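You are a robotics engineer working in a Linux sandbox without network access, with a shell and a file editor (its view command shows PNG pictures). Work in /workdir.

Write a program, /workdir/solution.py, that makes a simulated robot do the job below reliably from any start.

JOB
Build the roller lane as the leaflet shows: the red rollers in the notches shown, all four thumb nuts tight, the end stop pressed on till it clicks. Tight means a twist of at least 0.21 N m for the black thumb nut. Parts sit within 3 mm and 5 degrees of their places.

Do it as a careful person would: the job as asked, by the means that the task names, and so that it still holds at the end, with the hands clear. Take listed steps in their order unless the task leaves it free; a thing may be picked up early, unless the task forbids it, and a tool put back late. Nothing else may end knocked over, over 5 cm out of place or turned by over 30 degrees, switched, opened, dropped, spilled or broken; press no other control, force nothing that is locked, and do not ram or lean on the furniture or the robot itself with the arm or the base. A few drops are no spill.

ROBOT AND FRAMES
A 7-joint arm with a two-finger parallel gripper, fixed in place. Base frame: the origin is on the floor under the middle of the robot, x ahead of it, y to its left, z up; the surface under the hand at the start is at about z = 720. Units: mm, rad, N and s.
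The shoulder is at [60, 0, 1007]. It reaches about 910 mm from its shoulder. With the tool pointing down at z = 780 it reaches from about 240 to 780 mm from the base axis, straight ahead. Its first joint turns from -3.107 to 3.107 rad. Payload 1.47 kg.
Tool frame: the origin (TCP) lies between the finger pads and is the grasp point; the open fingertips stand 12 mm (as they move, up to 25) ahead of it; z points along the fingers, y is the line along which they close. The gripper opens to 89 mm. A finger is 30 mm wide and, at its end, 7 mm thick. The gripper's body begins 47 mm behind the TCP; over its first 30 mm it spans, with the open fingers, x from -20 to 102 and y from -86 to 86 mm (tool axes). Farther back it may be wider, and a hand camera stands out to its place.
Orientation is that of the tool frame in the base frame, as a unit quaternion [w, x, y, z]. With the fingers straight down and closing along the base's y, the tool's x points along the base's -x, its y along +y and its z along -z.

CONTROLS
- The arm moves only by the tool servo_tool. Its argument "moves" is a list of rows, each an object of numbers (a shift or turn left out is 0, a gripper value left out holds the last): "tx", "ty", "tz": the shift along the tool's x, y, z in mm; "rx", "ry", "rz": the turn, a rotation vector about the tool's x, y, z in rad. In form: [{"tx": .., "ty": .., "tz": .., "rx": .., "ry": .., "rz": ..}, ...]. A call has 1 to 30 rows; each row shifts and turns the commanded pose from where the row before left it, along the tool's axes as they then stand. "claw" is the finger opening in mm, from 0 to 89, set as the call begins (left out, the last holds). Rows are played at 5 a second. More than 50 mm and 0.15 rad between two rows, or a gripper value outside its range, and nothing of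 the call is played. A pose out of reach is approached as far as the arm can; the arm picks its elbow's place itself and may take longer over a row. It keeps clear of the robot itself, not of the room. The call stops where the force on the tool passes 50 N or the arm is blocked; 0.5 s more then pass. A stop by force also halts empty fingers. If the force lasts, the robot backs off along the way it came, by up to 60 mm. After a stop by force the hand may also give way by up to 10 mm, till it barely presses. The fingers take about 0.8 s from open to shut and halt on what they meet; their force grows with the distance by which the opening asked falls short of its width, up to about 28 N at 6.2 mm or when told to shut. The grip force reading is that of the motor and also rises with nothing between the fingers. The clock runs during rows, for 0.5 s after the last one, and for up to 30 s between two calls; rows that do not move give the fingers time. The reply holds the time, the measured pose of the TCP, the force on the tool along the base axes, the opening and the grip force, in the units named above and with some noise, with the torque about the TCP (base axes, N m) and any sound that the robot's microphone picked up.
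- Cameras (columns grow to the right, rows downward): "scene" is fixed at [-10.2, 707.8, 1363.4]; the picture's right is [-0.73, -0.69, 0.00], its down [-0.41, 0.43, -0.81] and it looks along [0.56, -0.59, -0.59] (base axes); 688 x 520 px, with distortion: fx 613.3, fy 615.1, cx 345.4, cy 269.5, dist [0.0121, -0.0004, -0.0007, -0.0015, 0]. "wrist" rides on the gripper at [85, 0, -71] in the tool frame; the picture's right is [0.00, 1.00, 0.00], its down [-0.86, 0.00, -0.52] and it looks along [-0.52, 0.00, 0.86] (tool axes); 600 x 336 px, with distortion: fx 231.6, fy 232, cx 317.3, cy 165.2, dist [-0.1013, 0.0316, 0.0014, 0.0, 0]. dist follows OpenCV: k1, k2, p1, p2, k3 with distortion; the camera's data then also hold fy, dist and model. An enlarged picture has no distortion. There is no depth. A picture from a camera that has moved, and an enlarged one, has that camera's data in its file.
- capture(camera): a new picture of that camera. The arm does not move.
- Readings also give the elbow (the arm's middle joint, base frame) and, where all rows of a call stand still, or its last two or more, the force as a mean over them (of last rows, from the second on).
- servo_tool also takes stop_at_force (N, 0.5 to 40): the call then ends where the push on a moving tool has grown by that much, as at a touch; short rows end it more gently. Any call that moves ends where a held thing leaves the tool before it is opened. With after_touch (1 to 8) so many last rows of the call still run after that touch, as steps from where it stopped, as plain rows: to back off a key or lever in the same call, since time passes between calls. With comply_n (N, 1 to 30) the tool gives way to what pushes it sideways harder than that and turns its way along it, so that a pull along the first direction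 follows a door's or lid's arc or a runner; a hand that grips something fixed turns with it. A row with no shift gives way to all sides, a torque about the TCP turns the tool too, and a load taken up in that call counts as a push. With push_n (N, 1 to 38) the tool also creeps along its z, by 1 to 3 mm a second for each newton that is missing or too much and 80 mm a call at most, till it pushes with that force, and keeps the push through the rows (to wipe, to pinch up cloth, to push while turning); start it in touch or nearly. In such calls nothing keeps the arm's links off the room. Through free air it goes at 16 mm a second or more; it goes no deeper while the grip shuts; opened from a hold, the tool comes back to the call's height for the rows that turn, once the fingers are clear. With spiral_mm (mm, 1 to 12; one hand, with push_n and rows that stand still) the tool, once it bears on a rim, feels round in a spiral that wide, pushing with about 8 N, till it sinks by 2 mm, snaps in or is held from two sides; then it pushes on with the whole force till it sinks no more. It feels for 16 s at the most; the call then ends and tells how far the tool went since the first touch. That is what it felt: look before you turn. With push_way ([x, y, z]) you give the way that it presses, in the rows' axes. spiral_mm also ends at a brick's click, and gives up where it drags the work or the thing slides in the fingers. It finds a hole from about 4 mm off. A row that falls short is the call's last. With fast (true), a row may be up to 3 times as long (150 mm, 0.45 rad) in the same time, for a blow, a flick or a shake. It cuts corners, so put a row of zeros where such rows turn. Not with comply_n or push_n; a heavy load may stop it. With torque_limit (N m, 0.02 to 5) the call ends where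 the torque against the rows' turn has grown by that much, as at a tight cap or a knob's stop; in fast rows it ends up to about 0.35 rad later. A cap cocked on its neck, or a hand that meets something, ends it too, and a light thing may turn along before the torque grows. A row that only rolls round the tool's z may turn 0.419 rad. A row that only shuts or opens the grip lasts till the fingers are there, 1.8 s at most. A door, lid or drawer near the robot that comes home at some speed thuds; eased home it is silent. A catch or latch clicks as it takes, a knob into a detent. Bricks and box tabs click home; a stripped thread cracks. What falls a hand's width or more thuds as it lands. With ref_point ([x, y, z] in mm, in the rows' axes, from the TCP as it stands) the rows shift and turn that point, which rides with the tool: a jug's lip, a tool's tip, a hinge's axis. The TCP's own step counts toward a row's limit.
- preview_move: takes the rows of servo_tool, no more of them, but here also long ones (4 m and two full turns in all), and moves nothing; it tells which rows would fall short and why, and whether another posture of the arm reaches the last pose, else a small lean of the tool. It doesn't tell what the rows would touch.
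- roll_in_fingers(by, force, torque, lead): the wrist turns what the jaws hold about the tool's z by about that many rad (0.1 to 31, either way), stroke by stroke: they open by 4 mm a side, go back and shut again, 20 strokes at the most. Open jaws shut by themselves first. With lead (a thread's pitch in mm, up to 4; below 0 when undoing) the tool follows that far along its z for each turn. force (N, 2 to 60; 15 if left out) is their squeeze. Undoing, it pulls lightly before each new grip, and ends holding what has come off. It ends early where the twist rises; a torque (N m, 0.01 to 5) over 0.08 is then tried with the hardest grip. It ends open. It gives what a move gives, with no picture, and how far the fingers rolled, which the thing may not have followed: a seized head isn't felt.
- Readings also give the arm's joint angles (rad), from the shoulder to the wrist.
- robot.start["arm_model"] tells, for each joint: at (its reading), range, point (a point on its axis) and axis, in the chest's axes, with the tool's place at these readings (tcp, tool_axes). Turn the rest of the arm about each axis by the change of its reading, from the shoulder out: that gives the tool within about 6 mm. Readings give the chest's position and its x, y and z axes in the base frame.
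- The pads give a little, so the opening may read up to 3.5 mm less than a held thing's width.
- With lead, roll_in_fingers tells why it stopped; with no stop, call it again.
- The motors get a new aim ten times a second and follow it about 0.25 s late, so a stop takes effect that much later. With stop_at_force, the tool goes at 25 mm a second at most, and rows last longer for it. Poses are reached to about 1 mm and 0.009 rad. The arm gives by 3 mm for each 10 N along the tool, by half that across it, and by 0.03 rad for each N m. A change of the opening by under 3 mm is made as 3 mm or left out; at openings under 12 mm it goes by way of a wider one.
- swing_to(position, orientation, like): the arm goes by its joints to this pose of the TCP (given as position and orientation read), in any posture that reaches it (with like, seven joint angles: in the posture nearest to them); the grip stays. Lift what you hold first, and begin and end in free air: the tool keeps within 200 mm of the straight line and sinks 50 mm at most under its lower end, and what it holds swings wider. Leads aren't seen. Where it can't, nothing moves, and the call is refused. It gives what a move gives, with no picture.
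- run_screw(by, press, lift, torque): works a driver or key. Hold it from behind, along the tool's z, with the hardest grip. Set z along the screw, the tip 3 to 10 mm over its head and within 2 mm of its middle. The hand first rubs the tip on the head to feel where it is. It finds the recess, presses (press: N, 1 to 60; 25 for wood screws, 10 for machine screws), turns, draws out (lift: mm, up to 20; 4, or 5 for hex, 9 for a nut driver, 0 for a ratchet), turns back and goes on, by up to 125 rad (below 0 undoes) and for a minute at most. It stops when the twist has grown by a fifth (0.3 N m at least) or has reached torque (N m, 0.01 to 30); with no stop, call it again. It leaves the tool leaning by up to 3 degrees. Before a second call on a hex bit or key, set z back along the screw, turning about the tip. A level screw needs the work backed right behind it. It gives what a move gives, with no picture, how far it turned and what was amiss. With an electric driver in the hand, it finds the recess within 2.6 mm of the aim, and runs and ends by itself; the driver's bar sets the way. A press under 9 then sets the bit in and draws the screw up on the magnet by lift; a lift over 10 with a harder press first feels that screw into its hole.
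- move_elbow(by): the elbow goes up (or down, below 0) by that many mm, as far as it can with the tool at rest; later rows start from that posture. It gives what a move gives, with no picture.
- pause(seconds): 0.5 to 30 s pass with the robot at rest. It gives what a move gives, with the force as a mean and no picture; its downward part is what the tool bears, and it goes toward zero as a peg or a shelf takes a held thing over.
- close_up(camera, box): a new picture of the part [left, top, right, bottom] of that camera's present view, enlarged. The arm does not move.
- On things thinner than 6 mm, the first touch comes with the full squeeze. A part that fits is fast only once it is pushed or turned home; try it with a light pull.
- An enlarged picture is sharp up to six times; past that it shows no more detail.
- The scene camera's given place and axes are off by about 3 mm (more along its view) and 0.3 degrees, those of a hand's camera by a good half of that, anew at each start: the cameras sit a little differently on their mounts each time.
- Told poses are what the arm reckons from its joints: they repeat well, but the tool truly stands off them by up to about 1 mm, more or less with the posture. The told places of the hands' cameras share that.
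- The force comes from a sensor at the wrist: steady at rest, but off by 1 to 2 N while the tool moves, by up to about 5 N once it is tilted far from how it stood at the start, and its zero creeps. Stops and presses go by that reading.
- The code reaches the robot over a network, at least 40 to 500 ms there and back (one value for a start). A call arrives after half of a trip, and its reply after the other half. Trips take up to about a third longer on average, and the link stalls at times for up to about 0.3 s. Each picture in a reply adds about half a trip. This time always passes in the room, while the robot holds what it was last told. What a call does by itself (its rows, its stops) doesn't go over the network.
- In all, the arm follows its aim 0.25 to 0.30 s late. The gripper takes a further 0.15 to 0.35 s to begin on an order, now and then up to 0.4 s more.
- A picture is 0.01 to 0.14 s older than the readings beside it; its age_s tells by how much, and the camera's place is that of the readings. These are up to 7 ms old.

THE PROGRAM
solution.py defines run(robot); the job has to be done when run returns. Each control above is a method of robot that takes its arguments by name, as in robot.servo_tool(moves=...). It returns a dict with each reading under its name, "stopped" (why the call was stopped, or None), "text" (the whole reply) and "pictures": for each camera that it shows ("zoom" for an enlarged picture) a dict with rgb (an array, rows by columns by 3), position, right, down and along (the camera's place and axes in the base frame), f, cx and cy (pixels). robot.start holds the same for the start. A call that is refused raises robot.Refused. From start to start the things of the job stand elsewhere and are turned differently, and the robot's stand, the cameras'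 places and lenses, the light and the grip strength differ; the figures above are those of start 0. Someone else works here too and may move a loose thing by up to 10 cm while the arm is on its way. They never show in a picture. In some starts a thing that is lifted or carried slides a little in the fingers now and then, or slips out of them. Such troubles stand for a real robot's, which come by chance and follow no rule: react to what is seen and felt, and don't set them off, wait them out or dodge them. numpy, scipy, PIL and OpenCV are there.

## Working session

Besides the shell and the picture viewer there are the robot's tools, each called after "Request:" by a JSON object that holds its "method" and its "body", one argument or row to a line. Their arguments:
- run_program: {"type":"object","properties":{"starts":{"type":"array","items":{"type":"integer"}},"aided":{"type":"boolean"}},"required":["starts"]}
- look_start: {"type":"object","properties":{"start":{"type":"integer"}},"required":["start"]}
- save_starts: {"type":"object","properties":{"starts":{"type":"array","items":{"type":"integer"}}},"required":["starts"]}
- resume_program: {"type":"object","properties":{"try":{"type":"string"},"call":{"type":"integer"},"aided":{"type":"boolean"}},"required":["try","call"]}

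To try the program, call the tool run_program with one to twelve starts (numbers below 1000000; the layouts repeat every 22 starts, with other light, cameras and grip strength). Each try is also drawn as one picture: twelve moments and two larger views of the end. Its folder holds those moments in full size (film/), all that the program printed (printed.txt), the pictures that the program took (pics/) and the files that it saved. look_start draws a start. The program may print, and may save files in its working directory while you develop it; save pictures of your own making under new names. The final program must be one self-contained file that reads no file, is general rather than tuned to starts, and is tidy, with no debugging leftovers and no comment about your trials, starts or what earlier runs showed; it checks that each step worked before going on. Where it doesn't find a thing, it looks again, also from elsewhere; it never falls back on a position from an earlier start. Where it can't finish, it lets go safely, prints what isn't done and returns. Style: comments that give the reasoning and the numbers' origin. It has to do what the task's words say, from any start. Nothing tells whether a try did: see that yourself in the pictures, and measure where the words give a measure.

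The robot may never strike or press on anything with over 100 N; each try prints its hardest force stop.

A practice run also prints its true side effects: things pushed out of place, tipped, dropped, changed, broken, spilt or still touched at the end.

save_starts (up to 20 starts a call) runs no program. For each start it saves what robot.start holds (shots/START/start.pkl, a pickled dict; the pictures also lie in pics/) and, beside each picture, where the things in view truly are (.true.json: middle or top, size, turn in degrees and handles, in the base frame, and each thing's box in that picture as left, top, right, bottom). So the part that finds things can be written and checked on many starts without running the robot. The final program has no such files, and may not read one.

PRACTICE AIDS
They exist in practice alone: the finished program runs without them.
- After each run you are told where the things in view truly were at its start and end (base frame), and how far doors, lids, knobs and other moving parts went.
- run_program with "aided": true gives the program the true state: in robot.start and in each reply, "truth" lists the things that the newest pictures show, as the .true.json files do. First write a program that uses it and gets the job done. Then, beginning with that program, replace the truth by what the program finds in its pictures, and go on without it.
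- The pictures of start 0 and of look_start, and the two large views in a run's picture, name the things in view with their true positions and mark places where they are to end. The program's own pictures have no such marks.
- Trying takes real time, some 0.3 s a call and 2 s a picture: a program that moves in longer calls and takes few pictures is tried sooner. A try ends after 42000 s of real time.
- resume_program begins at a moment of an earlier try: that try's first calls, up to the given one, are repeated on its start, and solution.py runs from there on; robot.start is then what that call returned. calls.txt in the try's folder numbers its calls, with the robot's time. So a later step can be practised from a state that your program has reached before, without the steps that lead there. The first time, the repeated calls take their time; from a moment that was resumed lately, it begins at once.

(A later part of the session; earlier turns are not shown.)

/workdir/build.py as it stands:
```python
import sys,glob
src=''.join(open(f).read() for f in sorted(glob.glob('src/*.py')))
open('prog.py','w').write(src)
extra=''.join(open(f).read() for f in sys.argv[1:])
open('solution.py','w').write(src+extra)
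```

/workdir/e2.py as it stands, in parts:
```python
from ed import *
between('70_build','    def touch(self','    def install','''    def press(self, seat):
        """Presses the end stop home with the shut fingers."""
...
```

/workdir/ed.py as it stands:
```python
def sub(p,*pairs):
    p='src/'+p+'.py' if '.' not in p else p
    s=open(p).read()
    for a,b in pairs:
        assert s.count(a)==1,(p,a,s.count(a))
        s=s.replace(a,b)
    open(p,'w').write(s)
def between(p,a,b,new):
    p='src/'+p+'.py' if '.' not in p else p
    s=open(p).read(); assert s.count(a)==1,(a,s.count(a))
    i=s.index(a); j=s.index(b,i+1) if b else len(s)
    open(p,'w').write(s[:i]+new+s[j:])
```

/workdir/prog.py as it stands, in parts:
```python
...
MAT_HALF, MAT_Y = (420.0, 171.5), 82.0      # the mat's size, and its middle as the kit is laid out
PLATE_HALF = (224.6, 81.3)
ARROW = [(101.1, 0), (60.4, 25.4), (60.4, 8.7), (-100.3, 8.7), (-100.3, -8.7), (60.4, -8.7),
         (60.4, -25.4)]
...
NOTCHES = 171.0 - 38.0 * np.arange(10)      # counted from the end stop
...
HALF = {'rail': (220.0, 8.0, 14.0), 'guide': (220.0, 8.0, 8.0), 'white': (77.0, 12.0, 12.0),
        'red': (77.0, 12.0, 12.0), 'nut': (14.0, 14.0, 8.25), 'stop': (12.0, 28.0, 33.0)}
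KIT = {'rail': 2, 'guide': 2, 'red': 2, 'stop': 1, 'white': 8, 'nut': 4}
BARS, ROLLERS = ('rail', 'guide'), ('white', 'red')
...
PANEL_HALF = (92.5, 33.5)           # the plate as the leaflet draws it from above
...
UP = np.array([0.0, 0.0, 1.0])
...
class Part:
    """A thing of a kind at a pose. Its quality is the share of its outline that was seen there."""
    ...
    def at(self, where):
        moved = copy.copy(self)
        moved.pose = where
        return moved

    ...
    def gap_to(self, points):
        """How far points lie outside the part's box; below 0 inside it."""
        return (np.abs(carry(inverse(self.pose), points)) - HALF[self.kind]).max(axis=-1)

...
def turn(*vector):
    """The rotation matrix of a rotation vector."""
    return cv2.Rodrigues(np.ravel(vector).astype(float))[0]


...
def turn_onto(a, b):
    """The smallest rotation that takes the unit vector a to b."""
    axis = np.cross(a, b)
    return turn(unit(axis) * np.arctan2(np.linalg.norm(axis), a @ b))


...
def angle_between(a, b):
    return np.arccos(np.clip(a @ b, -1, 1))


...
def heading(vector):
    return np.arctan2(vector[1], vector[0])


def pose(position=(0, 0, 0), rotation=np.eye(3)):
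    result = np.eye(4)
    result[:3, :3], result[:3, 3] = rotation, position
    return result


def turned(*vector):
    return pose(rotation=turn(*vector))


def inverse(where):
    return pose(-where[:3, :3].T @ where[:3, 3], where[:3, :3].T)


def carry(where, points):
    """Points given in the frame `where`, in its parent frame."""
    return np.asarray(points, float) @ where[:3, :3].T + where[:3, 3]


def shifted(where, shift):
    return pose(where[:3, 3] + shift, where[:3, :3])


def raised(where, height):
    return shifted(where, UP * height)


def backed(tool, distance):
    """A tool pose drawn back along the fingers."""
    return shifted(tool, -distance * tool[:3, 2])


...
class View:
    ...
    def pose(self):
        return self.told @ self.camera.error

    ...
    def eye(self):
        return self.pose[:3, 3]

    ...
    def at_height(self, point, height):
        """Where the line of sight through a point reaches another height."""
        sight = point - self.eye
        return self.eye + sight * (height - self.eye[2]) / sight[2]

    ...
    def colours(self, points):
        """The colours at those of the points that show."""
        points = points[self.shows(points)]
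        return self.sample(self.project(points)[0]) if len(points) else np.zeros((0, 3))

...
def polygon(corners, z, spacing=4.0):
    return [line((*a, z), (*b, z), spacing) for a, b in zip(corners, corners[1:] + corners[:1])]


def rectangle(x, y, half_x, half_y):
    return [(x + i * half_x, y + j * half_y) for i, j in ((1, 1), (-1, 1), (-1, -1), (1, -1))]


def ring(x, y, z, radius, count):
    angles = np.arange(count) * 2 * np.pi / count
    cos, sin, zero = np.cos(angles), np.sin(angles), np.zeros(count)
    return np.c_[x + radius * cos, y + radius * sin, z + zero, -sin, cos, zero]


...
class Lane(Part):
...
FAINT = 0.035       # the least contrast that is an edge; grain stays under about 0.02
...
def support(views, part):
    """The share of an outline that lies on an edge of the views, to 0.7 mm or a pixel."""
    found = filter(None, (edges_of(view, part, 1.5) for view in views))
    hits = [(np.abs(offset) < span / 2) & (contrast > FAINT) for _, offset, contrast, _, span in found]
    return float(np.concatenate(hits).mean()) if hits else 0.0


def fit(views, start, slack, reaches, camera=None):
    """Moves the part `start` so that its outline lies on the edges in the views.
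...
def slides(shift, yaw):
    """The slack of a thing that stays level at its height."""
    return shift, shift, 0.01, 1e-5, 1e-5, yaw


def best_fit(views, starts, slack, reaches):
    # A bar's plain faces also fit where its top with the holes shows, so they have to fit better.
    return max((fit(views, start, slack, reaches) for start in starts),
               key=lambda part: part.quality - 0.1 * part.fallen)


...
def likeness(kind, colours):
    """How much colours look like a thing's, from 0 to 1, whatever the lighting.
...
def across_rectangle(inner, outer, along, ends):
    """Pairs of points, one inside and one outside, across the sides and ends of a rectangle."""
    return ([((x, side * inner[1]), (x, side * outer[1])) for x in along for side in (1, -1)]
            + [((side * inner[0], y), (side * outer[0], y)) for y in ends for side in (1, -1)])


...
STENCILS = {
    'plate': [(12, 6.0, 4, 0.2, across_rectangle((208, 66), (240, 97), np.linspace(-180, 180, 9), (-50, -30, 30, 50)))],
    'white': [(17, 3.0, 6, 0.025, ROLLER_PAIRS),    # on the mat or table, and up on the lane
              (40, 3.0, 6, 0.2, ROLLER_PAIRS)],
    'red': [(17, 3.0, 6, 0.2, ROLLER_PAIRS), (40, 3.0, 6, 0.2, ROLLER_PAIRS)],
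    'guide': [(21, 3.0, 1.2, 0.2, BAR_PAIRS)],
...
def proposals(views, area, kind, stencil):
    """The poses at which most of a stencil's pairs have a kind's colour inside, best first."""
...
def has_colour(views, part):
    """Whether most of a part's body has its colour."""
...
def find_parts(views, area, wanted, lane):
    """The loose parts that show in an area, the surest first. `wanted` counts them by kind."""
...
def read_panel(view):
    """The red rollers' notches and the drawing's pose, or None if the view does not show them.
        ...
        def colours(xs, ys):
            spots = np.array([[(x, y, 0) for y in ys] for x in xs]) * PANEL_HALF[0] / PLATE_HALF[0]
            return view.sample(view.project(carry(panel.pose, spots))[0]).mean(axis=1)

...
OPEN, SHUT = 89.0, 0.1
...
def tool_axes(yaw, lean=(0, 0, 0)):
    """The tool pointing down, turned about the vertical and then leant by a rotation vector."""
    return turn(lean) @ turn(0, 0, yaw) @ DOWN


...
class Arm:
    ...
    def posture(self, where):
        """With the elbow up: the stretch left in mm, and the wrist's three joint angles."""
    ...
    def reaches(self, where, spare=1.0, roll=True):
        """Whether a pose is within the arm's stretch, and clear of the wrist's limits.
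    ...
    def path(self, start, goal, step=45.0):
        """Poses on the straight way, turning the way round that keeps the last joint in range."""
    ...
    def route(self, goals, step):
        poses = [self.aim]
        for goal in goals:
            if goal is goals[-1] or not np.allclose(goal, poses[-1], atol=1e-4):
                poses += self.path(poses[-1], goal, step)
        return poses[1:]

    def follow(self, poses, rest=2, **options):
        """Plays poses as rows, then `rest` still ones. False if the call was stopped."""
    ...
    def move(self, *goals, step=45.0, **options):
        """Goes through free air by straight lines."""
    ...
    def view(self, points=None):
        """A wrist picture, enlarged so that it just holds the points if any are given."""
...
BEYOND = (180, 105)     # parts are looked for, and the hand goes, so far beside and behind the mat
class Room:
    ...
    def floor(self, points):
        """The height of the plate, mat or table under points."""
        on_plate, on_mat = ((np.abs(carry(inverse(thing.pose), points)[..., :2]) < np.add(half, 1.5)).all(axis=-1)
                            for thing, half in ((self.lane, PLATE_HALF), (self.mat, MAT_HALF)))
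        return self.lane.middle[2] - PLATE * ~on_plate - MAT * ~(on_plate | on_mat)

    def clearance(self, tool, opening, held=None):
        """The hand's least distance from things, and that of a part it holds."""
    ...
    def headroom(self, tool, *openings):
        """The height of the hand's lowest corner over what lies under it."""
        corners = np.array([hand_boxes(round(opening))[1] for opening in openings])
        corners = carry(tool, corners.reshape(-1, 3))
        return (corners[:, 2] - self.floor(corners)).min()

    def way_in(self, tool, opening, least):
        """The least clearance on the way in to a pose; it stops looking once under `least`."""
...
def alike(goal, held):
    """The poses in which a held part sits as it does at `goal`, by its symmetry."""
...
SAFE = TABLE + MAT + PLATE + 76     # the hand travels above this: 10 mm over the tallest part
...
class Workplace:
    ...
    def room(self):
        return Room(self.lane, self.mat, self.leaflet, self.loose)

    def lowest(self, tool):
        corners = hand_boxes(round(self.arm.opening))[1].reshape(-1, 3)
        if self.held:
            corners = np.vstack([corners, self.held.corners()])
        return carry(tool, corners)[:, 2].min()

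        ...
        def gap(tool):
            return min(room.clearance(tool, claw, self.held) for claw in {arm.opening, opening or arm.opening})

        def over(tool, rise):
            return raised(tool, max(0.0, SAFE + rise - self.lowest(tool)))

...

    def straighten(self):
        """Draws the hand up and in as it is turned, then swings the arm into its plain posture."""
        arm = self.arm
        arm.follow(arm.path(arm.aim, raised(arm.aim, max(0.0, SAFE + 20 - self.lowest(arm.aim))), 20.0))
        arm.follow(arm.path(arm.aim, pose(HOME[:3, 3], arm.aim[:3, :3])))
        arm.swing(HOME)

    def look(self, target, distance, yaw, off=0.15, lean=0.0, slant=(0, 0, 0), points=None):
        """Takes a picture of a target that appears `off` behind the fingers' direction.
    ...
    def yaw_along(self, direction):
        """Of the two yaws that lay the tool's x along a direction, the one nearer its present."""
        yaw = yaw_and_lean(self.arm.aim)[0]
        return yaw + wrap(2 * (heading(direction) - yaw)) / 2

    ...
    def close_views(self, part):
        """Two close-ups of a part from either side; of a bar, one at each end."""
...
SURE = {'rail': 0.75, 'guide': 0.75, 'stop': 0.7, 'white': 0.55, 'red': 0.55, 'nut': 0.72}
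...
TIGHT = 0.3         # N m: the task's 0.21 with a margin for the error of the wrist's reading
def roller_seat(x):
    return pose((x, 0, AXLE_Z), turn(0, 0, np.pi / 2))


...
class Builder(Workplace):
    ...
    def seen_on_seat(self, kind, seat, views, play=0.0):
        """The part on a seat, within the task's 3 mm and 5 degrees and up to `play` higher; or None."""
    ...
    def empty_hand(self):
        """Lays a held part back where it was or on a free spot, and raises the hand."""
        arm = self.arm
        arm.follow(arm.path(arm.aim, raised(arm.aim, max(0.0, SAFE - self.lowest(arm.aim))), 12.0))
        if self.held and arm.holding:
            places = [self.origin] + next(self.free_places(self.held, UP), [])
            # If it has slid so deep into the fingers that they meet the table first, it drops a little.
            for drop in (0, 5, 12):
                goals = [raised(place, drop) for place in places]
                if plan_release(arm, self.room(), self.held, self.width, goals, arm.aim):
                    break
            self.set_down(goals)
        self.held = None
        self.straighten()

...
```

```bash
cd /workdir && cat src/30_find.py src/35_leaflet.py; python3 build.py; python3 -m pyflakes prog.py 2>&1 | head; awk 'length>100' prog.py | wc -l; awk 'length>110' prog.py | wc -l; awk 'length>120' prog.py | wc -l
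```

```text
# ---------------------------------------------------------------------------------------------
# Finding things: colour on a level plan proposes places, and the outline's fit confirms them
# ---------------------------------------------------------------------------------------------
def ramp(value, low, high):
    return np.clip((value - low) / (high - low), 0, 1)


def likeness(kind, colours):
    """How much colours look like a thing's, from 0 to 1, whatever the lighting.

    The bounds lie well outside the spread of the log ratios measured on each thing."""
    red, green, blue = np.moveaxis(np.log(np.maximum(colours, 0) + 8), -1, 0)
    reddish, yellowish = red - green, green - blue
    if kind == 'plate':
        return ramp(np.minimum(-reddish, yellowish), -0.01, 0.04) * ramp(yellowish, 0.5, 0.35)
    if kind == 'red':
        return ramp(reddish, 0.4, 0.7) * ramp(yellowish, 0.45, 0.25)
    if kind == 'stop':
        return (ramp(reddish, 0.2, 0.4) * ramp(yellowish - 0.3 * reddish, 0, 0.1)
                * ramp(2 * reddish - yellowish, 0, 0.2))
    if kind == 'guide':
        return ramp(yellowish, 0.35, 0.65) * ramp(reddish, 0.5, 0.35)
    grey = ramp(np.abs(reddish), 0.3, 0.15) * ramp(np.abs(yellowish), 0.3, 0.15)
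    if kind == 'nut':
        return grey * ramp(green, np.log(170), np.log(30))
    bright = grey * ramp(green, np.log(40), np.log(280))
    if kind == 'white':     # a little warmer than the table, which is as bright
        return bright * (0.8 + 0.2 * ramp(red - blue, -0.04, 0.04))
    return bright


def plan(views, area, height, cell):
    """The views laid out as one level plan: its points and colours, NaN where nothing shows.

    Each cell comes from the view that sees it most steeply. Past 55 degrees from straight
    down, upright things are stretched beyond recognition."""
    x, y = np.meshgrid(*(np.arange(low, high, cell) for low, high in area))
    points = np.dstack([x, y, np.full_like(x, height)])
    colours, steepest = np.full(points.shape, np.nan), np.full(x.shape, np.cos(np.radians(55)))
    for view in views:
        steep = unit(view.eye - points)[..., 2]
        take = view.shows(points) & (steep > steepest)
        blur = max(0.7, 0.3 * cell * view.focal[0] / (view.eye[2] - height))
        colours[take] = view.sample(view.project(points)[0], blur)[take]
        steepest[take] = steep[take]
    return points, colours


def across_rectangle(inner, outer, along, ends):
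    """Pairs of points, one inside and one outside, across the sides and ends of a rectangle."""
    return ([((x, side * inner[1]), (x, side * outer[1])) for x in along for side in (1, -1)]
            + [((side * inner[0], y), (side * outer[0], y)) for y in ends for side in (1, -1)])


def across_circle(inner, outer):
    return list(zip(ring(0, 0, 0, inner, 12)[:, :2], ring(0, 0, 0, outer, 12)[:, :2]))


ROLLER_PAIRS = across_rectangle((52, 2), (66, 14), np.linspace(-48, 48, 7), (-6, 0, 6))
BAR_PAIRS = across_rectangle((215, 2), (228, 14), NOTCHES[1:] + 19, (-3, 0, 3)) + [
    ((side * x, 0), (side * STUD_X, 0)) for side in (1, -1) for x in (190, 196, 214)]
NOTCH_PAIRS = [((x + side * 14, 0), (x, 0)) for x in NOTCHES for side in (1, -1)]
# A stencil has the height of a thing's widest part over the table, the plan's cell, the step
# between angles in degrees, the contrast that is half a vote, and the pairs of points.
STENCILS = {
    'plate': [(12, 6.0, 4, 0.2, across_rectangle((208, 66), (240, 97), np.linspace(-180, 180, 9), (-50, -30, 30, 50)))],
    'white': [(17, 3.0, 6, 0.025, ROLLER_PAIRS),    # on the mat or table, and up on the lane
              (40, 3.0, 6, 0.2, ROLLER_PAIRS)],
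    'red': [(17, 3.0, 6, 0.2, ROLLER_PAIRS), (40, 3.0, 6, 0.2, ROLLER_PAIRS)],
    'guide': [(21, 3.0, 1.2, 0.2, BAR_PAIRS)],
    'rail': [(34, 3.0, 1.2, 0.04, BAR_PAIRS + NOTCH_PAIRS),     # upright, and fallen over
             (24, 3.0, 1.2, 0.04, across_rectangle((214, 4), (228, 19), NOTCHES[1:] + 19, range(-6, 7, 2)))],
    'nut': [(16, 2.0, 180, 0.06, across_circle(9, 22) + across_circle(5, 26))],
    'stop': [(30, 4.0, 180, 0.2, across_circle(9, 60))]}


def proposals(views, area, kind, stencil):
    """The poses at which most of a stencil's pairs have a kind's colour inside, best first."""
    height, cell, step, half_vote, pairs = stencil
    points, colours = plan(views, area, TABLE + height, cell)
    border = int(np.abs(pairs).max() * 1.1 / cell) + 2
    cue = np.pad(likeness(kind, colours).astype(np.float32) / half_vote, border, constant_values=np.nan)
    rows, columns = points.shape[:2]
    angles, answers = np.radians(np.arange(0, 180, step)), []
    for angle in angles:
        answer = np.zeros((rows, columns), np.float32)
        for pair in np.rint(np.array(pairs) @ turn(0, 0, angle)[:2, :2].T / cell).astype(int) + border:
            inner, outer = (cue[v:v + rows, u:u + columns] for u, v in pair)
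            # Bare metal may also look darker than the table. What does not show counts as 0.
            contrast = np.fmax(np.fmax(inner - outer, (outer - inner) * 0.5 * (kind == 'rail')), 0)
            answer += contrast / (contrast + 1)
        answers.append(answer / len(pairs))
    answer, angle = np.max(answers, axis=0), angles[np.argmax(answers, axis=0)]
    smooth = answer + ndimage.gaussian_filter(answer, 1.0)      # puts a plateau's peak in its middle
    peaks = (smooth == ndimage.maximum_filter(smooth, int(22 / cell) | 1)) & (answer > 0.45)
    return [pose(points[peak], turn(0, 0, angle[peak]))
            for peak in sorted(zip(*np.nonzero(peaks)), key=lambda peak: -smooth[peak])]


def find_plate(view):
    """The bare plate's arrow, in a green rectangle of the right size; None if there is none."""
    starts = [Part('arrow', place @ turned(0, 0, flip)) for flip in (0, np.pi)
              for place in proposals([view], ((150, 950), (-650, 650)), 'plate', *STENCILS['plate'])[:3]]
    if starts:
        arrow = best_fit([view], starts, (20, 20, 0.1, 0.002, 0.002, 0.05), (8, 6, 4, 3, 2))
        return arrow if arrow.quality > 0.85 else None      # the wrong way round it gets 0.75
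    return None


def has_colour(views, part):
    """Whether most of a part's body has its colour."""
    half = np.array(HALF[part.kind])
    extent = np.array({'nut': (6, 6, 0), 'stop': half / 2}.get(part.kind, (0.88 * half[0] if part.kind in BARS else 45, 0, 0)))
    top = np.round(part.pose[2, :3]) * half if part.kind in BARS else UP * 3 * (part.kind == 'nut')
    points = carry(part.pose, box_points(-extent, extent, 12) + top)
    colours = np.vstack([view.colours(points) for view in views])
    least = {'nut': 0.2, 'rail': 0.25}.get(part.kind, 0.4)
    return len(colours) > 0 and np.mean(likeness(part.kind, colours) > least) > 0.6


def ways_to_lie(part):
    """Poses round a roughly known one from which to fit a part, so that one fit ends right."""
    if part.kind == 'stop':         # on its foot, its broad face or its narrow side
        foot = part.middle * (1, 1, 0) + UP * part.corners()[:, 2].min()
        poses = [pose(foot + UP * HALF['stop'][up], turn(0, 0, yaw) @ turn_onto(np.eye(3)[up], UP))
                 for up in range(3) for yaw in np.radians(np.arange(0, 180, 30))]
    elif part.kind == 'nut':        # on its collar, tipped onto its rim, on its side or on its head
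        tips = [(0, 0)] + [(0.7, way) for way in range(0, 360, 60)]
        tips += [(np.pi / 2, way) for way in range(0, 360, 45)] + [(np.pi, 0)]
        head = pose((0, 0, np.mean(NUT_HEAD)))      # what was seen of it is mostly its head
        poses = [pose((part.pose @ head)[:3, 3], turn(0, 0, np.radians(way)) @ turn(tip, 0, 0))
                 @ inverse(head) for tip, way in tips]
    elif part.kind in ROLLERS:      # level, or with one end up on a rail
        poses = [pose(part.middle, turn(0, 0, heading(part.pose[:3, 0]) + yaw) @ turn(0, pitch, 0))
                 for yaw, pitch in ((-0.07, 0), (0.07, 0), (0, -0.27), (0, 0.27))]
    else:                           # on any of a bar's faces, with the uppermost where it was seen
        half = HALF[part.kind]
        top = part.middle + UP * (np.abs(part.pose[2, 1:3]) @ half[1:])
        level = turn_onto(np.array([1.0, 0, 0]), part.pose[:3, 0] * np.copysign(1, part.pose[0, 0]))
        level = level @ turn(np.arctan2(-level[2, 1], level[2, 2]), 0, 0)
        poses = [pose(top - UP * half[2 - quarter % 2], level @ turn(quarter * np.pi / 2, 0, 0))
                 for quarter in range(4 if part.kind == 'rail' else 2)]
        if part.kind == 'rail':     # it looks much the same one notch farther along
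            poses += [part.pose @ pose((along, 0, 0)) for along in (-76, -38, 38, 76)]
    return [part] + [part.at(where) for where in poses]


# How far a rough pose may be off: three shifts and three turns in the part's axes.
ROUGH = {'rail': (8, 5, 3, 0.02, 0.01, 0.03), 'guide': (8, 5, 3, 0.02, 0.01, 0.03),
         'white': (8, 5, 4, 1e-4, 0.12, 0.1), 'red': (8, 5, 4, 1e-4, 0.12, 0.1),
         'nut': (5, 5, 5, 0.4, 0.4, 1e-4), 'stop': (20, 20, 20, 0.3, 0.3, 0.3)}

# The least quality of a part seen from afar. Flat faces show nearly all of their outline; the
# shaded flanks of round things fade into the mat or the table.
LIKELY = {'rail': 0.8, 'guide': 0.75, 'stop': 0.72, 'white': 0.42, 'red': 0.42, 'nut': 0.45}


def part_at(views, kind, place, lane, found):
    """The part of a kind at a proposed place, at its best fit; None if it is no new part."""
    spot = place[:3, 3]
    near = sorted((view for view in views if view.shows(spot[None], 8)[0]),
                  key=lambda view: -unit(view.eye - spot)[2])[:3]
    # A part that fell onto the lane lies higher, by up to the guides' tops.
    on_lane = (np.abs(carry(inverse(lane.pose), spot))[:2] < np.add(PLATE_HALF, 20)).all()
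    feet = TABLE + MAT + np.array((6, 22, 38, 50) if on_lane else (-1,))
    if kind == 'rail':      # on its side, its top lies lower
        feet = np.r_[feet, feet[0] - 12]
    starts = [Part(kind, pose(view.at_height(spot, foot + HALF[kind][2] * (2 if kind in BARS else 1))
                              - UP * HALF[kind][2] * (kind in BARS), place[:3, :3]))
              for view in near[:1] for foot in feet]
    if kind in ROLLERS:     # it may lie right over a seated one
        starts = [start for start in starts if not is_known([start], lane.parts())]
    if not starts or not has_colour(near[:1], starts[0]) or is_known(starts, found + lane.parts()):
        return None
    if kind != 'nut':       # its tilt takes a closer look
        starts = [other for start in starts for other in ways_to_lie(start)]
    part = best_fit(near, starts, ROUGH[kind], (18, 13) * (kind == 'stop') + (9, 6, 4, 3, 2))
    if part.fallen or (kind in ROLLERS and on_lane):
        part = best_fit(near, ways_to_lie(part), ROUGH[kind], (6, 4, 3, 2))
    if (not has_colour(near, part) or is_known([part], found + lane.parts())
            or (kind in ROLLERS and not lane.could_bear(part))):
        part.quality = 0.0
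    return part


def find_parts(views, area, wanted, lane):
    """The loose parts that show in an area, the surest first. `wanted` counts them by kind."""
    found = []
    for kind, count in wanted.items():
        for stencil in STENCILS[kind]:
            if sum(part.kind == kind and part.quality > 0.92 for part in found) >= count:
                break
            places = proposals(views, area, kind, stencil)
            if kind in ROLLERS and stencil is STENCILS[kind][-1]:
                places = lane.grooves() + places    # on top of two others it shows no contrast
            parts = filter(None, (part_at(views, kind, place, lane, found) for place in places))
            for part in itertools.islice(parts, 4 * KIT[kind] + (4 if kind in BARS else 16)):
                if part.quality > LIKELY[kind]:
                    found.append(part)
    return sorted(found, key=lambda part: -part.quality)


def is_known(guesses, parts):
    """Whether a guess lies within a known part, or is that part itself a little off."""
    return any(part.gap_to(guess.middle) < (3 if part.kind == guess.kind else 0)
               for part in parts for guess in guesses)


# ---------------------------------------------------------------------------------------------
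# The leaflet
# ---------------------------------------------------------------------------------------------
def dark_quadrilaterals(view):
    """The poses that the leaflet's drawing "from above" would have at each dark four-sided patch."""
    shade = cv2.GaussianBlur(view.image.min(axis=2), (0, 0), 0.7)
    paper = ndimage.grey_closing(shade, size=int(view.focal[0] / 8))
    patches = cv2.findContours((shade < 0.62 * paper).astype(np.uint8), cv2.RETR_EXTERNAL,
                               cv2.CHAIN_APPROX_NONE)[0]
    drawn = np.c_[rectangle(0, 0, *PANEL_HALF), np.zeros(4)]
    for patch in sorted(patches, key=cv2.contourArea, reverse=True)[:12]:
        rays = view.rays(patch[:, 0]) @ view.pose[:3, :3]
        hull = cv2.convexHull((rays[:, :2] / rays[:, 2:] * 1000).astype(np.float32))
        corners = cv2.approxPolyDP(hull, 0.03 * cv2.arcLength(hull, True), True)[::-1, 0]
        for first in range(4) if len(corners) == 4 and cv2.contourArea(patch) > 1000 else ():
            _, tilt, shift = cv2.solvePnP(drawn, np.roll(corners, first, axis=0) / np.float64(1000),
                                            np.eye(3), None, flags=cv2.SOLVEPNP_SQPNP)
            yield view.pose @ pose(shift[:, 0], turn(tilt))


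def read_panel(view):
    """The red rollers' notches and the drawing's pose, or None if the view does not show them.

    The drawing has the lane's own proportions, so the colours are read at the lane's places."""
    for start in dark_quadrilaterals(view):
        panel = fit([view], Part('panel', start), (5, 5, 20, 0.2, 0.1, 0.05), (3, 2, 1, 1))

        def colours(xs, ys):
            spots = np.array([[(x, y, 0) for y in ys] for x in xs]) * PANEL_HALF[0] / PLATE_HALF[0]
            return view.sample(view.project(carry(panel.pose, spots))[0]).mean(axis=1)

        rollers, gaps = colours(NOTCHES, (-40, 40)), colours(NOTCHES[1:] + 19, (-40, 40))
        red = likeness('red', rollers) > 0.3
        white = rollers[:, 1] > 1.25 * np.median(gaps[:, 1])
        stop, no_stop = likeness('stop', colours((TAB_X, -TAB_X), (-10, 10)))
        if panel.quality > 0.6 and red.sum() == KIT['red'] and (red != white).all() and stop > no_stop + 0.3:
            upright = panel.pose @ turned(0, 0, np.pi * (panel.pose[2, 1] < 0))
            return np.nonzero(red)[0].tolist(), upright
    return None
python3.13: No module named pyflakes
70
26
2
```

```bash
cd /workdir && cp -r src src_bak4 && for f in src/*.py; do awk -v f=${f:4:2} 'length>100 {print f":"FNR":"$0}' $f; done; python3 - <<'E'
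import ast,collections,re
s=open('/workdir/prog.py').read()
t=ast.parse(s)
names=collections.Counter(re.findall(r'[A-Za-z_]\w*',s))
for n in ast.walk(t):
    if isinstance(n,(ast.FunctionDef,ast.ClassDef)) and names[n.name]<2: print('unused',n.name)
    if isinstance(n,ast.Name) and isinstance(n.ctx,ast.Store) and names[n.id]<2: print('unused',n.id)
    if isinstance(n,ast.Attribute) and isinstance(n.ctx,ast.Store) and names[n.attr]<2: print('unused',n.attr)
E
```

```text
10:102:        shares = np.sort([(side * np.array(HALF[self.kind]) - start) / sight for side in (1, -1)], axis=0)
10:202:    return np.interp(opening, (0, 16, 28, 35, 50, 70, 89), (24.6, 25.2, 25.0, 24.6, 22.8, 18.8, 12.3))
20:230:    corners = {'arrow': ARROW, 'mat': rectangle(0, 0, *MAT_HALF), 'panel': rectangle(0, 0, *PANEL_HALF)}
20:260:            abs(part.pose[:3, 0] @ along) > 0.93 and part.gap_to(np.r_[roller.middle[:2], part.middle[2]]) < 3
20:265:        strokes = [(None, np.vstack(polygon(rectangle(0, 0, *PLATE_HALF), 0) + polygon(ARROW, 0, 2.0)))]
20:268:            strokes.append((part, np.c_[carry(part.pose, own[:, :3]), own[:, 3:] @ part.pose[:3, :3].T]))
20:302:    hits = [(np.abs(offset) < span / 2) & (contrast > FAINT) for _, offset, contrast, _, span in found]
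30:68:    'plate': [(12, 6.0, 4, 0.2, across_rectangle((208, 66), (240, 97), np.linspace(-180, 180, 9), (-50, -30, 30, 50)))],
30:74:             (24, 3.0, 1.2, 0.04, across_rectangle((214, 4), (228, 19), NOTCHES[1:] + 19, range(-6, 7, 2)))],
30:84:    cue = np.pad(likeness(kind, colours).astype(np.float32) / half_vote, border, constant_values=np.nan)
30:89:        for pair in np.rint(np.array(pairs) @ turn(0, 0, angle)[:2, :2].T / cell).astype(int) + border:
30:96:    smooth = answer + ndimage.gaussian_filter(answer, 1.0)      # puts a plateau's peak in its middle
30:105:              for place in proposals([view], ((150, 950), (-650, 650)), 'plate', *STENCILS['plate'])[:3]]
30:115:    extent = np.array({'nut': (6, 6, 0), 'stop': half / 2}.get(part.kind, (0.88 * half[0] if part.kind in BARS else 45, 0, 0)))
30:170:    starts = [Part(kind, pose(view.at_height(spot, foot + HALF[kind][2] * (2 if kind in BARS else 1))
35:7:    """The poses that the leaflet's drawing "from above" would have at each dark four-sided patch."""
35:38:        if panel.quality > 0.6 and red.sum() == KIT['red'] and (red != white).all() and stop > no_stop + 0.3:
40:94:            ways.append([pose(start[:3, 3] + shift * t, tool_axes(yaw + spin * t, lean + (goal_lean - lean) * t))
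40:96:            if abs(np.unwrap([roll] + [self.posture(where).roll for where in ways[-1]])[-1]) < np.pi or turning < 0.1:
40:207:        like = [float(heading(goal[:3, 3] - self.shoulder)), 0.0, 0.0, 1.9, 0.0, 1.2, float(self.posture(goal).roll)]
50:28:        on_plate, on_mat = ((np.abs(carry(inverse(thing.pose), points)[..., :2]) < np.add(half, 1.5)).all(axis=-1)
50:78:        ways = [(0.02 * (20 - depth) + abs(along) / 50, turn(0, 0, flip), 0, (along, 0, half[2]), 0, depth, 16)
50:84:        ways = [(abs(along) / 100 + abs(roll) + 0.1 * (4.5 - depth), turn(roll, 0, 0) @ turn(0, 0, flip),
50:95:                for spin in np.radians(range(0, 360, 15)) for lean in np.radians(range(-180, 180, 6))
50:141:        if not (arm.reaches(tool) and arm.reaches(raised(tool, 70)) and room.headroom(tool, width) > 1):
50:166:        return np.where(up[:, 3] - drop > room.floor(where[:3, 3]), np.arccos(np.clip(-up[:, 2], -1, 1)), 9)
50:170:        ends = {tuple(np.round(where[2], 3)): where for goal in goals for where in alike(goal, part)}
50:185:                            for extra in (16, 10, 6) if room.headroom(tool, width + extra, width) > 1.2),
60:46:            return min(room.clearance(tool, claw, self.held) for claw in {arm.opening, opening or arm.opening})
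60:51:        near = np.linalg.norm(goal[:2, 3] - start[:2, 3]) < 25 and angle_between(goal[:3, 0], start[:3, 0]) < 0.3
60:52:        routes = [[goal]] * int(near) + [[over(start, rise), over(goal, rise), goal] for rise in (0, 25, 70)]
60:54:        middle = np.r_[np.clip(self.mat.middle[0], 420, 520), (start[1, 3] + goal[1, 3]) / 2, SAFE + 110]
60:55:        routes.append([over(start, 0), pose(middle, start[:3, :3]), pose(middle, goal[:3, :3]), over(goal, 0), goal])
60:58:            if all(arm.reaches(tool, 0.0, roll=False) and gap(tool) > least for tool in arm.route(route, 20.0)):
60:65:        arm.follow(arm.path(arm.aim, raised(arm.aim, max(0.0, SAFE + 20 - self.lowest(arm.aim))), 20.0))
60:76:        changes = sorted((2 * (farther - 1) + abs(more - 0.01) + awkward + 1 - share, farther, more, spin, share)
60:78:                         for spin, awkward in ((0, 0), (np.pi, 0.01), (np.pi / 2, 0.8), (-np.pi / 2, 0.8))
60:84:            if arm.reaches(tool) and self.lowest(tool) > SAFE and room.clearance(tool, arm.opening, self.held) > 12:
60:125:        corners = carry(self.mat.pose, np.c_[rectangle(0, 0, *np.add(MAT_HALF, BEYOND)), np.zeros(4)])
60:127:        found = find_parts(views, np.c_[corners.min(axis=0), corners.max(axis=0)][:2], left, self.lane)
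60:140:        further = (self.look(carry(self.mat.pose, (x, y, 60)), 380, np.pi / 2, off=0.35, slant=(0.5, 0, 0))
60:146:                frame = carry(self.leaflet, np.c_[rectangle(0, 0, *np.add(PANEL_HALF, 25)), np.zeros(4)])
60:147:                close = read_panel(self.look(self.leaflet[:3, 3], 280, self.yaw_along(self.leaflet[:3, 0]), off=0.3,
60:148:                                             slant=-0.7 * self.leaflet[:3, 2] * (1, 1, 0), points=frame))
60:160:        return [self.look(spot, 160, yaw, off=0.12, slant=slant * np.sign(slant @ (spot - self.lane.middle)),
60:182:                  for x, y in itertools.product(range(-100, 101, 25), repeat=2) for yaw in (-0.15, 0, 0.15)]
60:193:            starts = [self.lane.at(self.lane.pose), fit(views, self.lane, slides(15, 0.06), (16, 11, 7, 4))]
60:211:                views.append(self.look(end[:3, 3], 190, yaw, slant=0.3 * side * across, points=frame))
70:51:        if min(support([view], seen) for view in views) < 0.8 * SURE[part.kind] or not has_colour(views, seen):
70:61:            seen = fit(views, seen.at(pose(seen.middle, flat)), (2, 2, 2, 1e-4, 1e-4, 1e-4), (1.5, 1, 1))
70:72:        hollow, rim = (np.median(view.colours(carry(end, [(x, y, 0) for x in (-3, 0, 3) for y in ys]))[:, 0])
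70:79:        firm = (0.4, 0.4, 0.4) + (0.001 if abs(part.pose[2, 2]) > 0.999 and part.kind == 'nut' else 0.4,) * 3
70:110:        hold = pose(hold[:3, 3] * (1, 0, 1), turn_onto(hold[:3, :3] @ closing, np.array([0, 1.0, 0])) @ hold[:3, :3])
70:121:        arm.move(next((way for way in ways if arm.reaches(way, 0.5, roll=False)), backed(arm.aim, 20)), step=20.0)
70:131:                    for x in (0, -5, 5)[:1 if held.kind == 'guide' else 3] for z in (0, 4) for tilt in (0, -0.12, 0.12)]
70:132:            other = best_fit([view], slid, np.multiply(slack, (1.5, 1, 1.5, 1, 2, 1)), (6, 4, 3, 2, 1.5, 1, 1))
70:170:            in_the_way = room.floor(part.middle) > self.lane.middle[2] - 1      # it lies on the lane
70:174:        sure, doubtful = ([part for part in parts if part.kind == kind] for parts in (self.loose, self.doubtful))
70:200:        spots = [(0, 85), (-330, -120), (330, -120)] + [(0, y) for y in (135, 60, 110, 35, 72, 122, 97, 47)]
70:204:            places = [pose(carry(self.mat.pose, (x, y, height)), turn(0, 0, yaw) @ turn_onto(up, UP))
70:268:            if arm.reaches(tool) and min(room.way_in(shifted(tool, way * on - 4 * UP), SHUT, 1) for on in (0, 28)) > 1:
70:325:        """The part on a seat, within the task's 3 mm and 5 degrees and up to `play` higher; or None."""
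70:327:        slack = (1.5, 1.5, 1.5, 1e-4 if kind in ROLLERS else 0.02, 0.02, 1e-4 if kind == 'nut' else 0.02)
70:328:        seen = best_fit(views, [Part(kind, raised(goal, up)) for up in np.arange(0, play + 1, 3)], slack, (3, 2, 1.5, 1))
70:330:        if seen.quality > SURE[kind] + 0.03 and distance < 3 and angle < np.radians(5) and has_colour(views, seen):
70:363:            again, tight = tight, 'torque' in str(reply['stopped']) or bool(slip and float(slip[1]) > 0.8 * TIGHT)
70:424:        seated = self.at_seat and self.seen_on_seat(kind, seat, self.close_views(Part(kind, self.lane.pose @ seat)),
70:445:            # If it has slid so deep into the fingers that they meet the table first, it drops a little.
70:473:                + [('red' if notch in reds else 'white', roller_seat(NOTCHES[notch])) for notch in notches]
70:486:            except (Setback, self.arm.robot.Refused, ValueError, LookupError, ArithmeticError, cv2.error) as setback:
unused run
```

```bash
cd /workdir && cat > tidy1.py <<'E'
import re
T = r'''
@10:102
        half = np.array(HALF[self.kind])
        shares = np.sort([(side * half - start) / sight for side in (1, -1)], axis=0)
@10:202
    return np.interp(opening, (0, 16, 28, 35, 50, 70, 89),
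                     (24.6, 25.2, 25.0, 24.6, 22.8, 18.8, 12.3))
@20:230
    corners = {'arrow': ARROW, 'mat': rectangle(0, 0, *MAT_HALF),
               'panel': rectangle(0, 0, *PANEL_HALF)}
@20:260
            abs(part.pose[:3, 0] @ along) > 0.93
            and part.gap_to(np.r_[roller.middle[:2], part.middle[2]]) < 3
@20:265
        plate = polygon(rectangle(0, 0, *PLATE_HALF), 0) + polygon(ARROW, 0, 2.0)
        strokes = [(None, np.vstack(plate))]
@20:268
            tangents = own[:, 3:] @ part.pose[:3, :3].T
            strokes.append((part, np.c_[carry(part.pose, own[:, :3]), tangents]))
@20:302
    hits = [(np.abs(offset) < span / 2) & (contrast > FAINT)
            for _, offset, contrast, _, span in found]
@30:68
    'plate': [(12, 6.0, 4, 0.2, PLATE_PAIRS)],
@30:74
             (24, 3.0, 1.2, 0.04, SIDE_PAIRS)],
@30:84
    cue = np.pad(likeness(kind, colours).astype(np.float32) / half_vote, border,
                 constant_values=np.nan)
@30:89
        cells = np.rint(np.array(pairs) @ turn(0, 0, angle)[:2, :2].T / cell).astype(int)
        for pair in cells + border:
@30:96
    smooth = answer + ndimage.gaussian_filter(answer, 1.0)      # a plateau peaks in its middle
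@30:104-105
    places = proposals([view], ((150, 950), (-650, 650)), 'plate', *STENCILS['plate'])[:3]
    starts = [Part('arrow', place @ turned(0, 0, flip)) for flip in (0, np.pi) for place in places]
@30:115
    length = 0.88 * half[0] if part.kind in BARS else 45
    extent = np.array({'nut': (6, 6, 0), 'stop': half / 2}.get(part.kind, (length, 0, 0)))
@30:170-171
    # What was seen is a bar's top, or another part's middle.
    half, above = HALF[kind][2], HALF[kind][2] * (kind in BARS)
    starts = [Part(kind, pose(view.at_height(spot, foot + half + above) - UP * above, place[:3, :3]))
@35:7
    """The poses that the leaflet's drawing "from above" would have at dark four-sided patches."""
@35:38
        if (panel.quality > 0.6 and red.sum() == KIT['red'] and (red != white).all()
                and stop > no_stop + 0.3):
@40:94
            ways.append([pose(start[:3, 3] + shift * t,
                              tool_axes(yaw + spin * t, lean + (goal_lean - lean) * t))
@40:96
            rolls = np.unwrap([roll] + [self.posture(where).roll for where in ways[-1]])
            if abs(rolls[-1]) < np.pi or turning < 0.1:
@40:207
        like = [float(heading(goal[:3, 3] - self.shoulder)), 0.0, 0.0, 1.9, 0.0, 1.2,
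                float(self.posture(goal).roll)]
@50:28-29
        on_plate, on_mat = (
            (np.abs(carry(inverse(thing.pose), points)[..., :2]) < np.add(half, 1.5)).all(axis=-1)
            for thing, half in ((self.lane, PLATE_HALF), (self.mat, MAT_HALF)))
@50:78
        ways = [(0.02 * (20 - depth) + abs(along) / 50, turn(0, 0, flip), 0,
                 (along, 0, half[2]), 0, depth, 16)
@50:84-85
        ways = [(abs(along) / 100 + abs(roll) + 0.1 * (4.5 - depth),
                 turn(roll, 0, 0) @ turn(0, 0, flip), lean, (along, 0, 0), 0, depth, 24)
@50:95
                for spin in np.radians(range(0, 360, 15))
                for lean in np.radians(range(-180, 180, 6))
@50:141
        if not (arm.reaches(tool) and arm.reaches(raised(tool, 70))
                and room.headroom(tool, width) > 1):
@50:166
        return np.where(up[:, 3] - drop > room.floor(where[:3, 3]),
                        np.arccos(np.clip(-up[:, 2], -1, 1)), np.inf)
@50:170
        ends = {tuple(np.round(where[2], 3)): where
                for goal in goals for where in alike(goal, part)}
@50:185
                            for extra in (16, 10, 6)
                            if room.headroom(tool, width + extra, width) > 1.2),
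@60:46
            return min(room.clearance(tool, claw, self.held)
                       for claw in {arm.opening, opening or arm.opening})
@60:51
        near = (np.linalg.norm(goal[:2, 3] - start[:2, 3]) < 25
                and angle_between(goal[:3, 0], start[:3, 0]) < 0.3)
@60:52
        routes = [[goal]] if near else []
        routes += [[over(start, rise), over(goal, rise), goal] for rise in (0, 25, 70)]
@60:54
        middle = (np.clip(self.mat.middle[0], 420, 520), (start[1, 3] + goal[1, 3]) / 2, SAFE + 110)
@60:55
        routes.append([over(start, 0), pose(middle, start[:3, :3]), pose(middle, goal[:3, :3]),
                       over(goal, 0), goal])
@60:58
            if all(arm.reaches(tool, 0.0, roll=False) and gap(tool) > least
                   for tool in arm.route(route, 20.0)):
@60:65
        self.rise(SAFE + 20, 20.0)
@60:76-79
        spins = ((0, 0), (np.pi, 0.01), (np.pi / 2, 0.8), (-np.pi / 2, 0.8))    # and their costs
        changes = sorted(
            (2 * (farther - 1) + abs(more - 0.01) + cost + 1 - share, farther, more, spin, share)
            for farther in (1, 1.3, 1.6) for more in 0.15 * np.arange(-2, 7)
            for spin, cost in spins for share in (1, 0.5, 0))
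@60:84
            if (arm.reaches(tool) and self.lowest(tool) > SAFE
                    and room.clearance(tool, arm.opening, self.held) > 12):
@60:125
        corners = carry(self.mat.pose, level_corners(np.add(MAT_HALF, BEYOND)))
        area = np.c_[corners.min(axis=0), corners.max(axis=0)][:2]
@60:127
        found = find_parts(views, area, left, self.lane)
@60:140
        further = (self.look(carry(self.mat.pose, (x, y, 60)), 380, np.pi / 2, off=0.35,
                             slant=(0.5, 0, 0))
@60:146-148
                along, _, facing, middle = self.leaflet[:3].T
                frame = carry(self.leaflet, level_corners(np.add(PANEL_HALF, 25)))
                close = read_panel(self.look(middle, 280, self.yaw_along(along), off=0.3,
                                             slant=-0.7 * facing * (1, 1, 0), points=frame))
@60:160
        return [self.look(spot, 160, yaw, off=0.12,
                          slant=slant * np.sign(slant @ (spot - self.lane.middle)),
@60:182
                  for x, y in itertools.product(range(-100, 101, 25), repeat=2)
                  for yaw in (-0.15, 0, 0.15)]
@60:193
            starts = [self.lane.at(self.lane.pose),
                      fit(views, self.lane, slides(15, 0.06), (16, 11, 7, 4))]
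@60:211
                views.append(self.look(end[:3, 3], 190, yaw, slant=0.3 * side * across,
                                       points=frame))
@70:51
        if (min(support([view], seen) for view in views) < 0.8 * SURE[part.kind]
                or not has_colour(views, seen)):
@70:61
            seen = fit(views, seen.at(pose(seen.middle, flat)), (2, 2, 2, 1e-4, 1e-4, 1e-4),
                       (1.5, 1, 1))
@70:72-73
        hollow, rim = (
            np.median(view.colours(carry(end, [(x, y, 0) for x in (-3, 0, 3) for y in ys]))[:, 0])
            for ys in ((-7, 0, 7), (-22, -18, 18, 22)))
@70:79
        flat_nut = part.kind == 'nut' and abs(part.pose[2, 2]) > 0.999
        firm = (0.4,) * 3 + (0.001 if flat_nut else 0.4,) * 3
@70:110
        squaring = turn_onto(hold[:3, :3] @ closing, np.array([0, 1.0, 0]))
        hold = pose(hold[:3, 3] * (1, 0, 1), squaring @ hold[:3, :3])
@70:121
        ways = (way for way in ways if arm.reaches(way, 0.5, roll=False))
        arm.move(next(ways, backed(arm.aim, 20)), step=20.0)
@70:131
                    for x in ((0,) if held.kind == 'guide' else (0, -5, 5))
                    for z in (0, 4) for tilt in (0, -0.12, 0.12)]
@70:132
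            other = best_fit([view], slid, np.multiply(slack, (1.5, 1, 1.5, 1, 2, 1)),
                             (6, 4, 3, 2, 1.5, 1, 1))
@70:170
            in_the_way = room.floor(part.middle) > self.lane.middle[2] - 1      # on the lane
@70:174
        sure, doubtful = ([part for part in parts if part.kind == kind]
                          for parts in (self.loose, self.doubtful))
@70:200
        spots = [(0, 85), (-330, -120), (330, -120)]
        spots += [(0, y) for y in (135, 60, 110, 35, 72, 122, 97, 47)]
@70:204
            middle = carry(self.mat.pose, (x, y, height))
            places = [pose(middle, turn(0, 0, yaw) @ turn_onto(up, UP))
@70:268
            ends = [shifted(tool, way * along - 4 * UP) for along in (0, 28)]
            if arm.reaches(tool) and min(room.way_in(end, SHUT, 1) for end in ends) > 1:
@70:325
        """The part on a seat within the task's 3 mm and 5 degrees, or `play` higher; or None."""
@70:327
        roll, spin = (1e-4 if is_round else 0.02 for is_round in (kind in ROLLERS, kind == 'nut'))
@70:328
        starts = [Part(kind, raised(goal, up)) for up in np.arange(0, play + 1, 3)]
        seen = best_fit(views, starts, (1.5, 1.5, 1.5, roll, 0.02, spin), (3, 2, 1.5, 1))
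@70:330
        if (seen.quality > SURE[kind] + 0.03 and distance < 3 and angle < np.radians(5)
                and has_colour(views, seen)):
@70:363
            again = tight
            tight = 'torque' in str(reply['stopped']) or bool(slip and float(slip[1]) > 0.8 * TIGHT)
@70:424-425
        seated = None
        if self.at_seat:            # a nut or the end stop may stand there, not yet home
            views = self.close_views(Part(kind, self.lane.pose @ seat))
            seated = self.seen_on_seat(kind, seat, views, play=12.0 * (kind in ('nut', 'stop')))
@70:445
            # If it has slid so deep that the fingers meet the table first, it drops a little.
@70:473
                + [('red' if notch in reds else 'white', roller_seat(NOTCHES[notch]))
                   for notch in notches]
@70:486
            except (Setback, self.arm.robot.Refused,
                    ValueError, LookupError, ArithmeticError, cv2.error) as setback:
'''
import glob
edits = {}
for m in re.finditer(r'^@(\d\d):(\d+)(?:-(\d+))?\n(.*?)(?=^@|\Z)', T, re.S | re.M):
    edits.setdefault(m[1], []).append((int(m[2]), int(m[3] or m[2]), m[4]))
for f in sorted(glob.glob('src/*.py')):
    L = open(f.replace('src/', 'src_bak4/')).read().splitlines(True)
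    for a, b, new in sorted(edits.get(f[4:6], []), reverse=True):
        L[a - 1:b] = [new]
    open(f, 'w').write(''.join(L))
from ed import *
sub('30_find', ("ROLLER_PAIRS = across", "PLATE_PAIRS = across_rectangle((208, 66), (240, 97), np.linspace(-180, 180, 9), (-50, -30, 30, 50))\nROLLER_PAIRS = across"),
    ("# A stencil has", "SIDE_PAIRS = across_rectangle((214, 4), (228, 19), NOTCHES[1:] + 19, range(-6, 7, 2))\n# A stencil has"),
    ("    starts = [Part(kind, pose(view.at_height(spot, foot + half + above) - UP * above, place[:3, :3]))\n              for view in near[:1] for foot in feet]",
     "    middles = [view.at_height(spot, foot + half + above) - UP * above\n               for view in near[:1] for foot in feet]\n    starts = [Part(kind, pose(middle, place[:3, :3])) for middle in middles]"))
sub('20_view', ("def ring(", "def level_corners(half):\n    return np.c_[rectangle(0, 0, *half), np.zeros(4)]\n\n\ndef ring("))
sub('35_leaflet', ("np.c_[rectangle(0, 0, *PANEL_HALF), np.zeros(4)]", "level_corners(PANEL_HALF)"),
    ("                                            np.eye(3), None", "                                          np.eye(3), None"))
sub('60_job', ("    def straighten(self):", '''    def rise(self, height, step):
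        """Goes straight up until the hand and what it holds are above a height."""
        arm = self.arm
        goal = raised(arm.aim, max(0.0, height - self.lowest(arm.aim)))
        arm.follow(arm.path(arm.aim, goal, step))

    def straighten(self):'''))
sub('70_build', ("        arm.follow(arm.path(arm.aim, raised(arm.aim, max(0.0, SAFE - self.lowest(arm.aim))), 12.0))\n", "        self.rise(SAFE, 12.0)\n"))
E
python3 tidy1.py && python3 build.py && awk 'length>100' prog.py; diff -r src_bak4 src | grep '^<' | awk 'length<=102' | cut -c1-120; python3 -c "import prog"
```

```text
<     starts = [Part('arrow', place @ turned(0, 0, flip)) for flip in (0, np.pi)
<                               - UP * HALF[kind][2] * (kind in BARS), place[:3, :3]))
<               for view in near[:1] for foot in feet]
<     drawn = np.c_[rectangle(0, 0, *PANEL_HALF), np.zeros(4)]
<                                             np.eye(3), None, flags=cv2.SOLVEPNP_SQPNP)
<                             for thing, half in ((self.lane, PLATE_HALF), (self.mat, MAT_HALF)))
<                  lean, (along, 0, 0), 0, depth, 24)
<                          for farther in (1, 1.3, 1.6) for more in 0.15 * np.arange(-2, 7)
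<                          for share in (1, 0.5, 0))
<                        for ys in ((-7, 0, 7), (-22, -18, 18, 22)))
<                                                     play=12.0 * (kind in ('nut', 'stop')))
<         arm.follow(arm.path(arm.aim, raised(arm.aim, max(0.0, SAFE - self.lowest(arm.aim))), 12.0))
```

```bash
cd /workdir && python3 - <<'E'
from ed import *
sub('50_plan',("np.arccos(np.clip(-up[:, 2], -1, 1)), np.inf)","np.arccos(np.clip(-up[:, 2], -1, 1)), np.pi)"))
E
python3 build.py dev_log.py dev_chaos.py && timeout 560 python3 t29.py 026_start28 white 1 2 2>&1 | cut -c1-300 | tail
```

```text
start28 1 v90 [4] 27s w [-405,-62,5] 0.75; w [-340,217,6] 0.75; w [374,243,8] 0.70; w [-137,31,27] 0.50; w [198,-120,4] 0.44; w [-88,-5,40] 0.43; w [170,-117,5] 0.42
start28 2 v117 [2] 28s w [-135,33,14] 0.70; w [-10,138,7] 0.70; w [425,-142,8] 0.57; w [360,-161,5] 0.46; w [121,-154,5] 0.43
```

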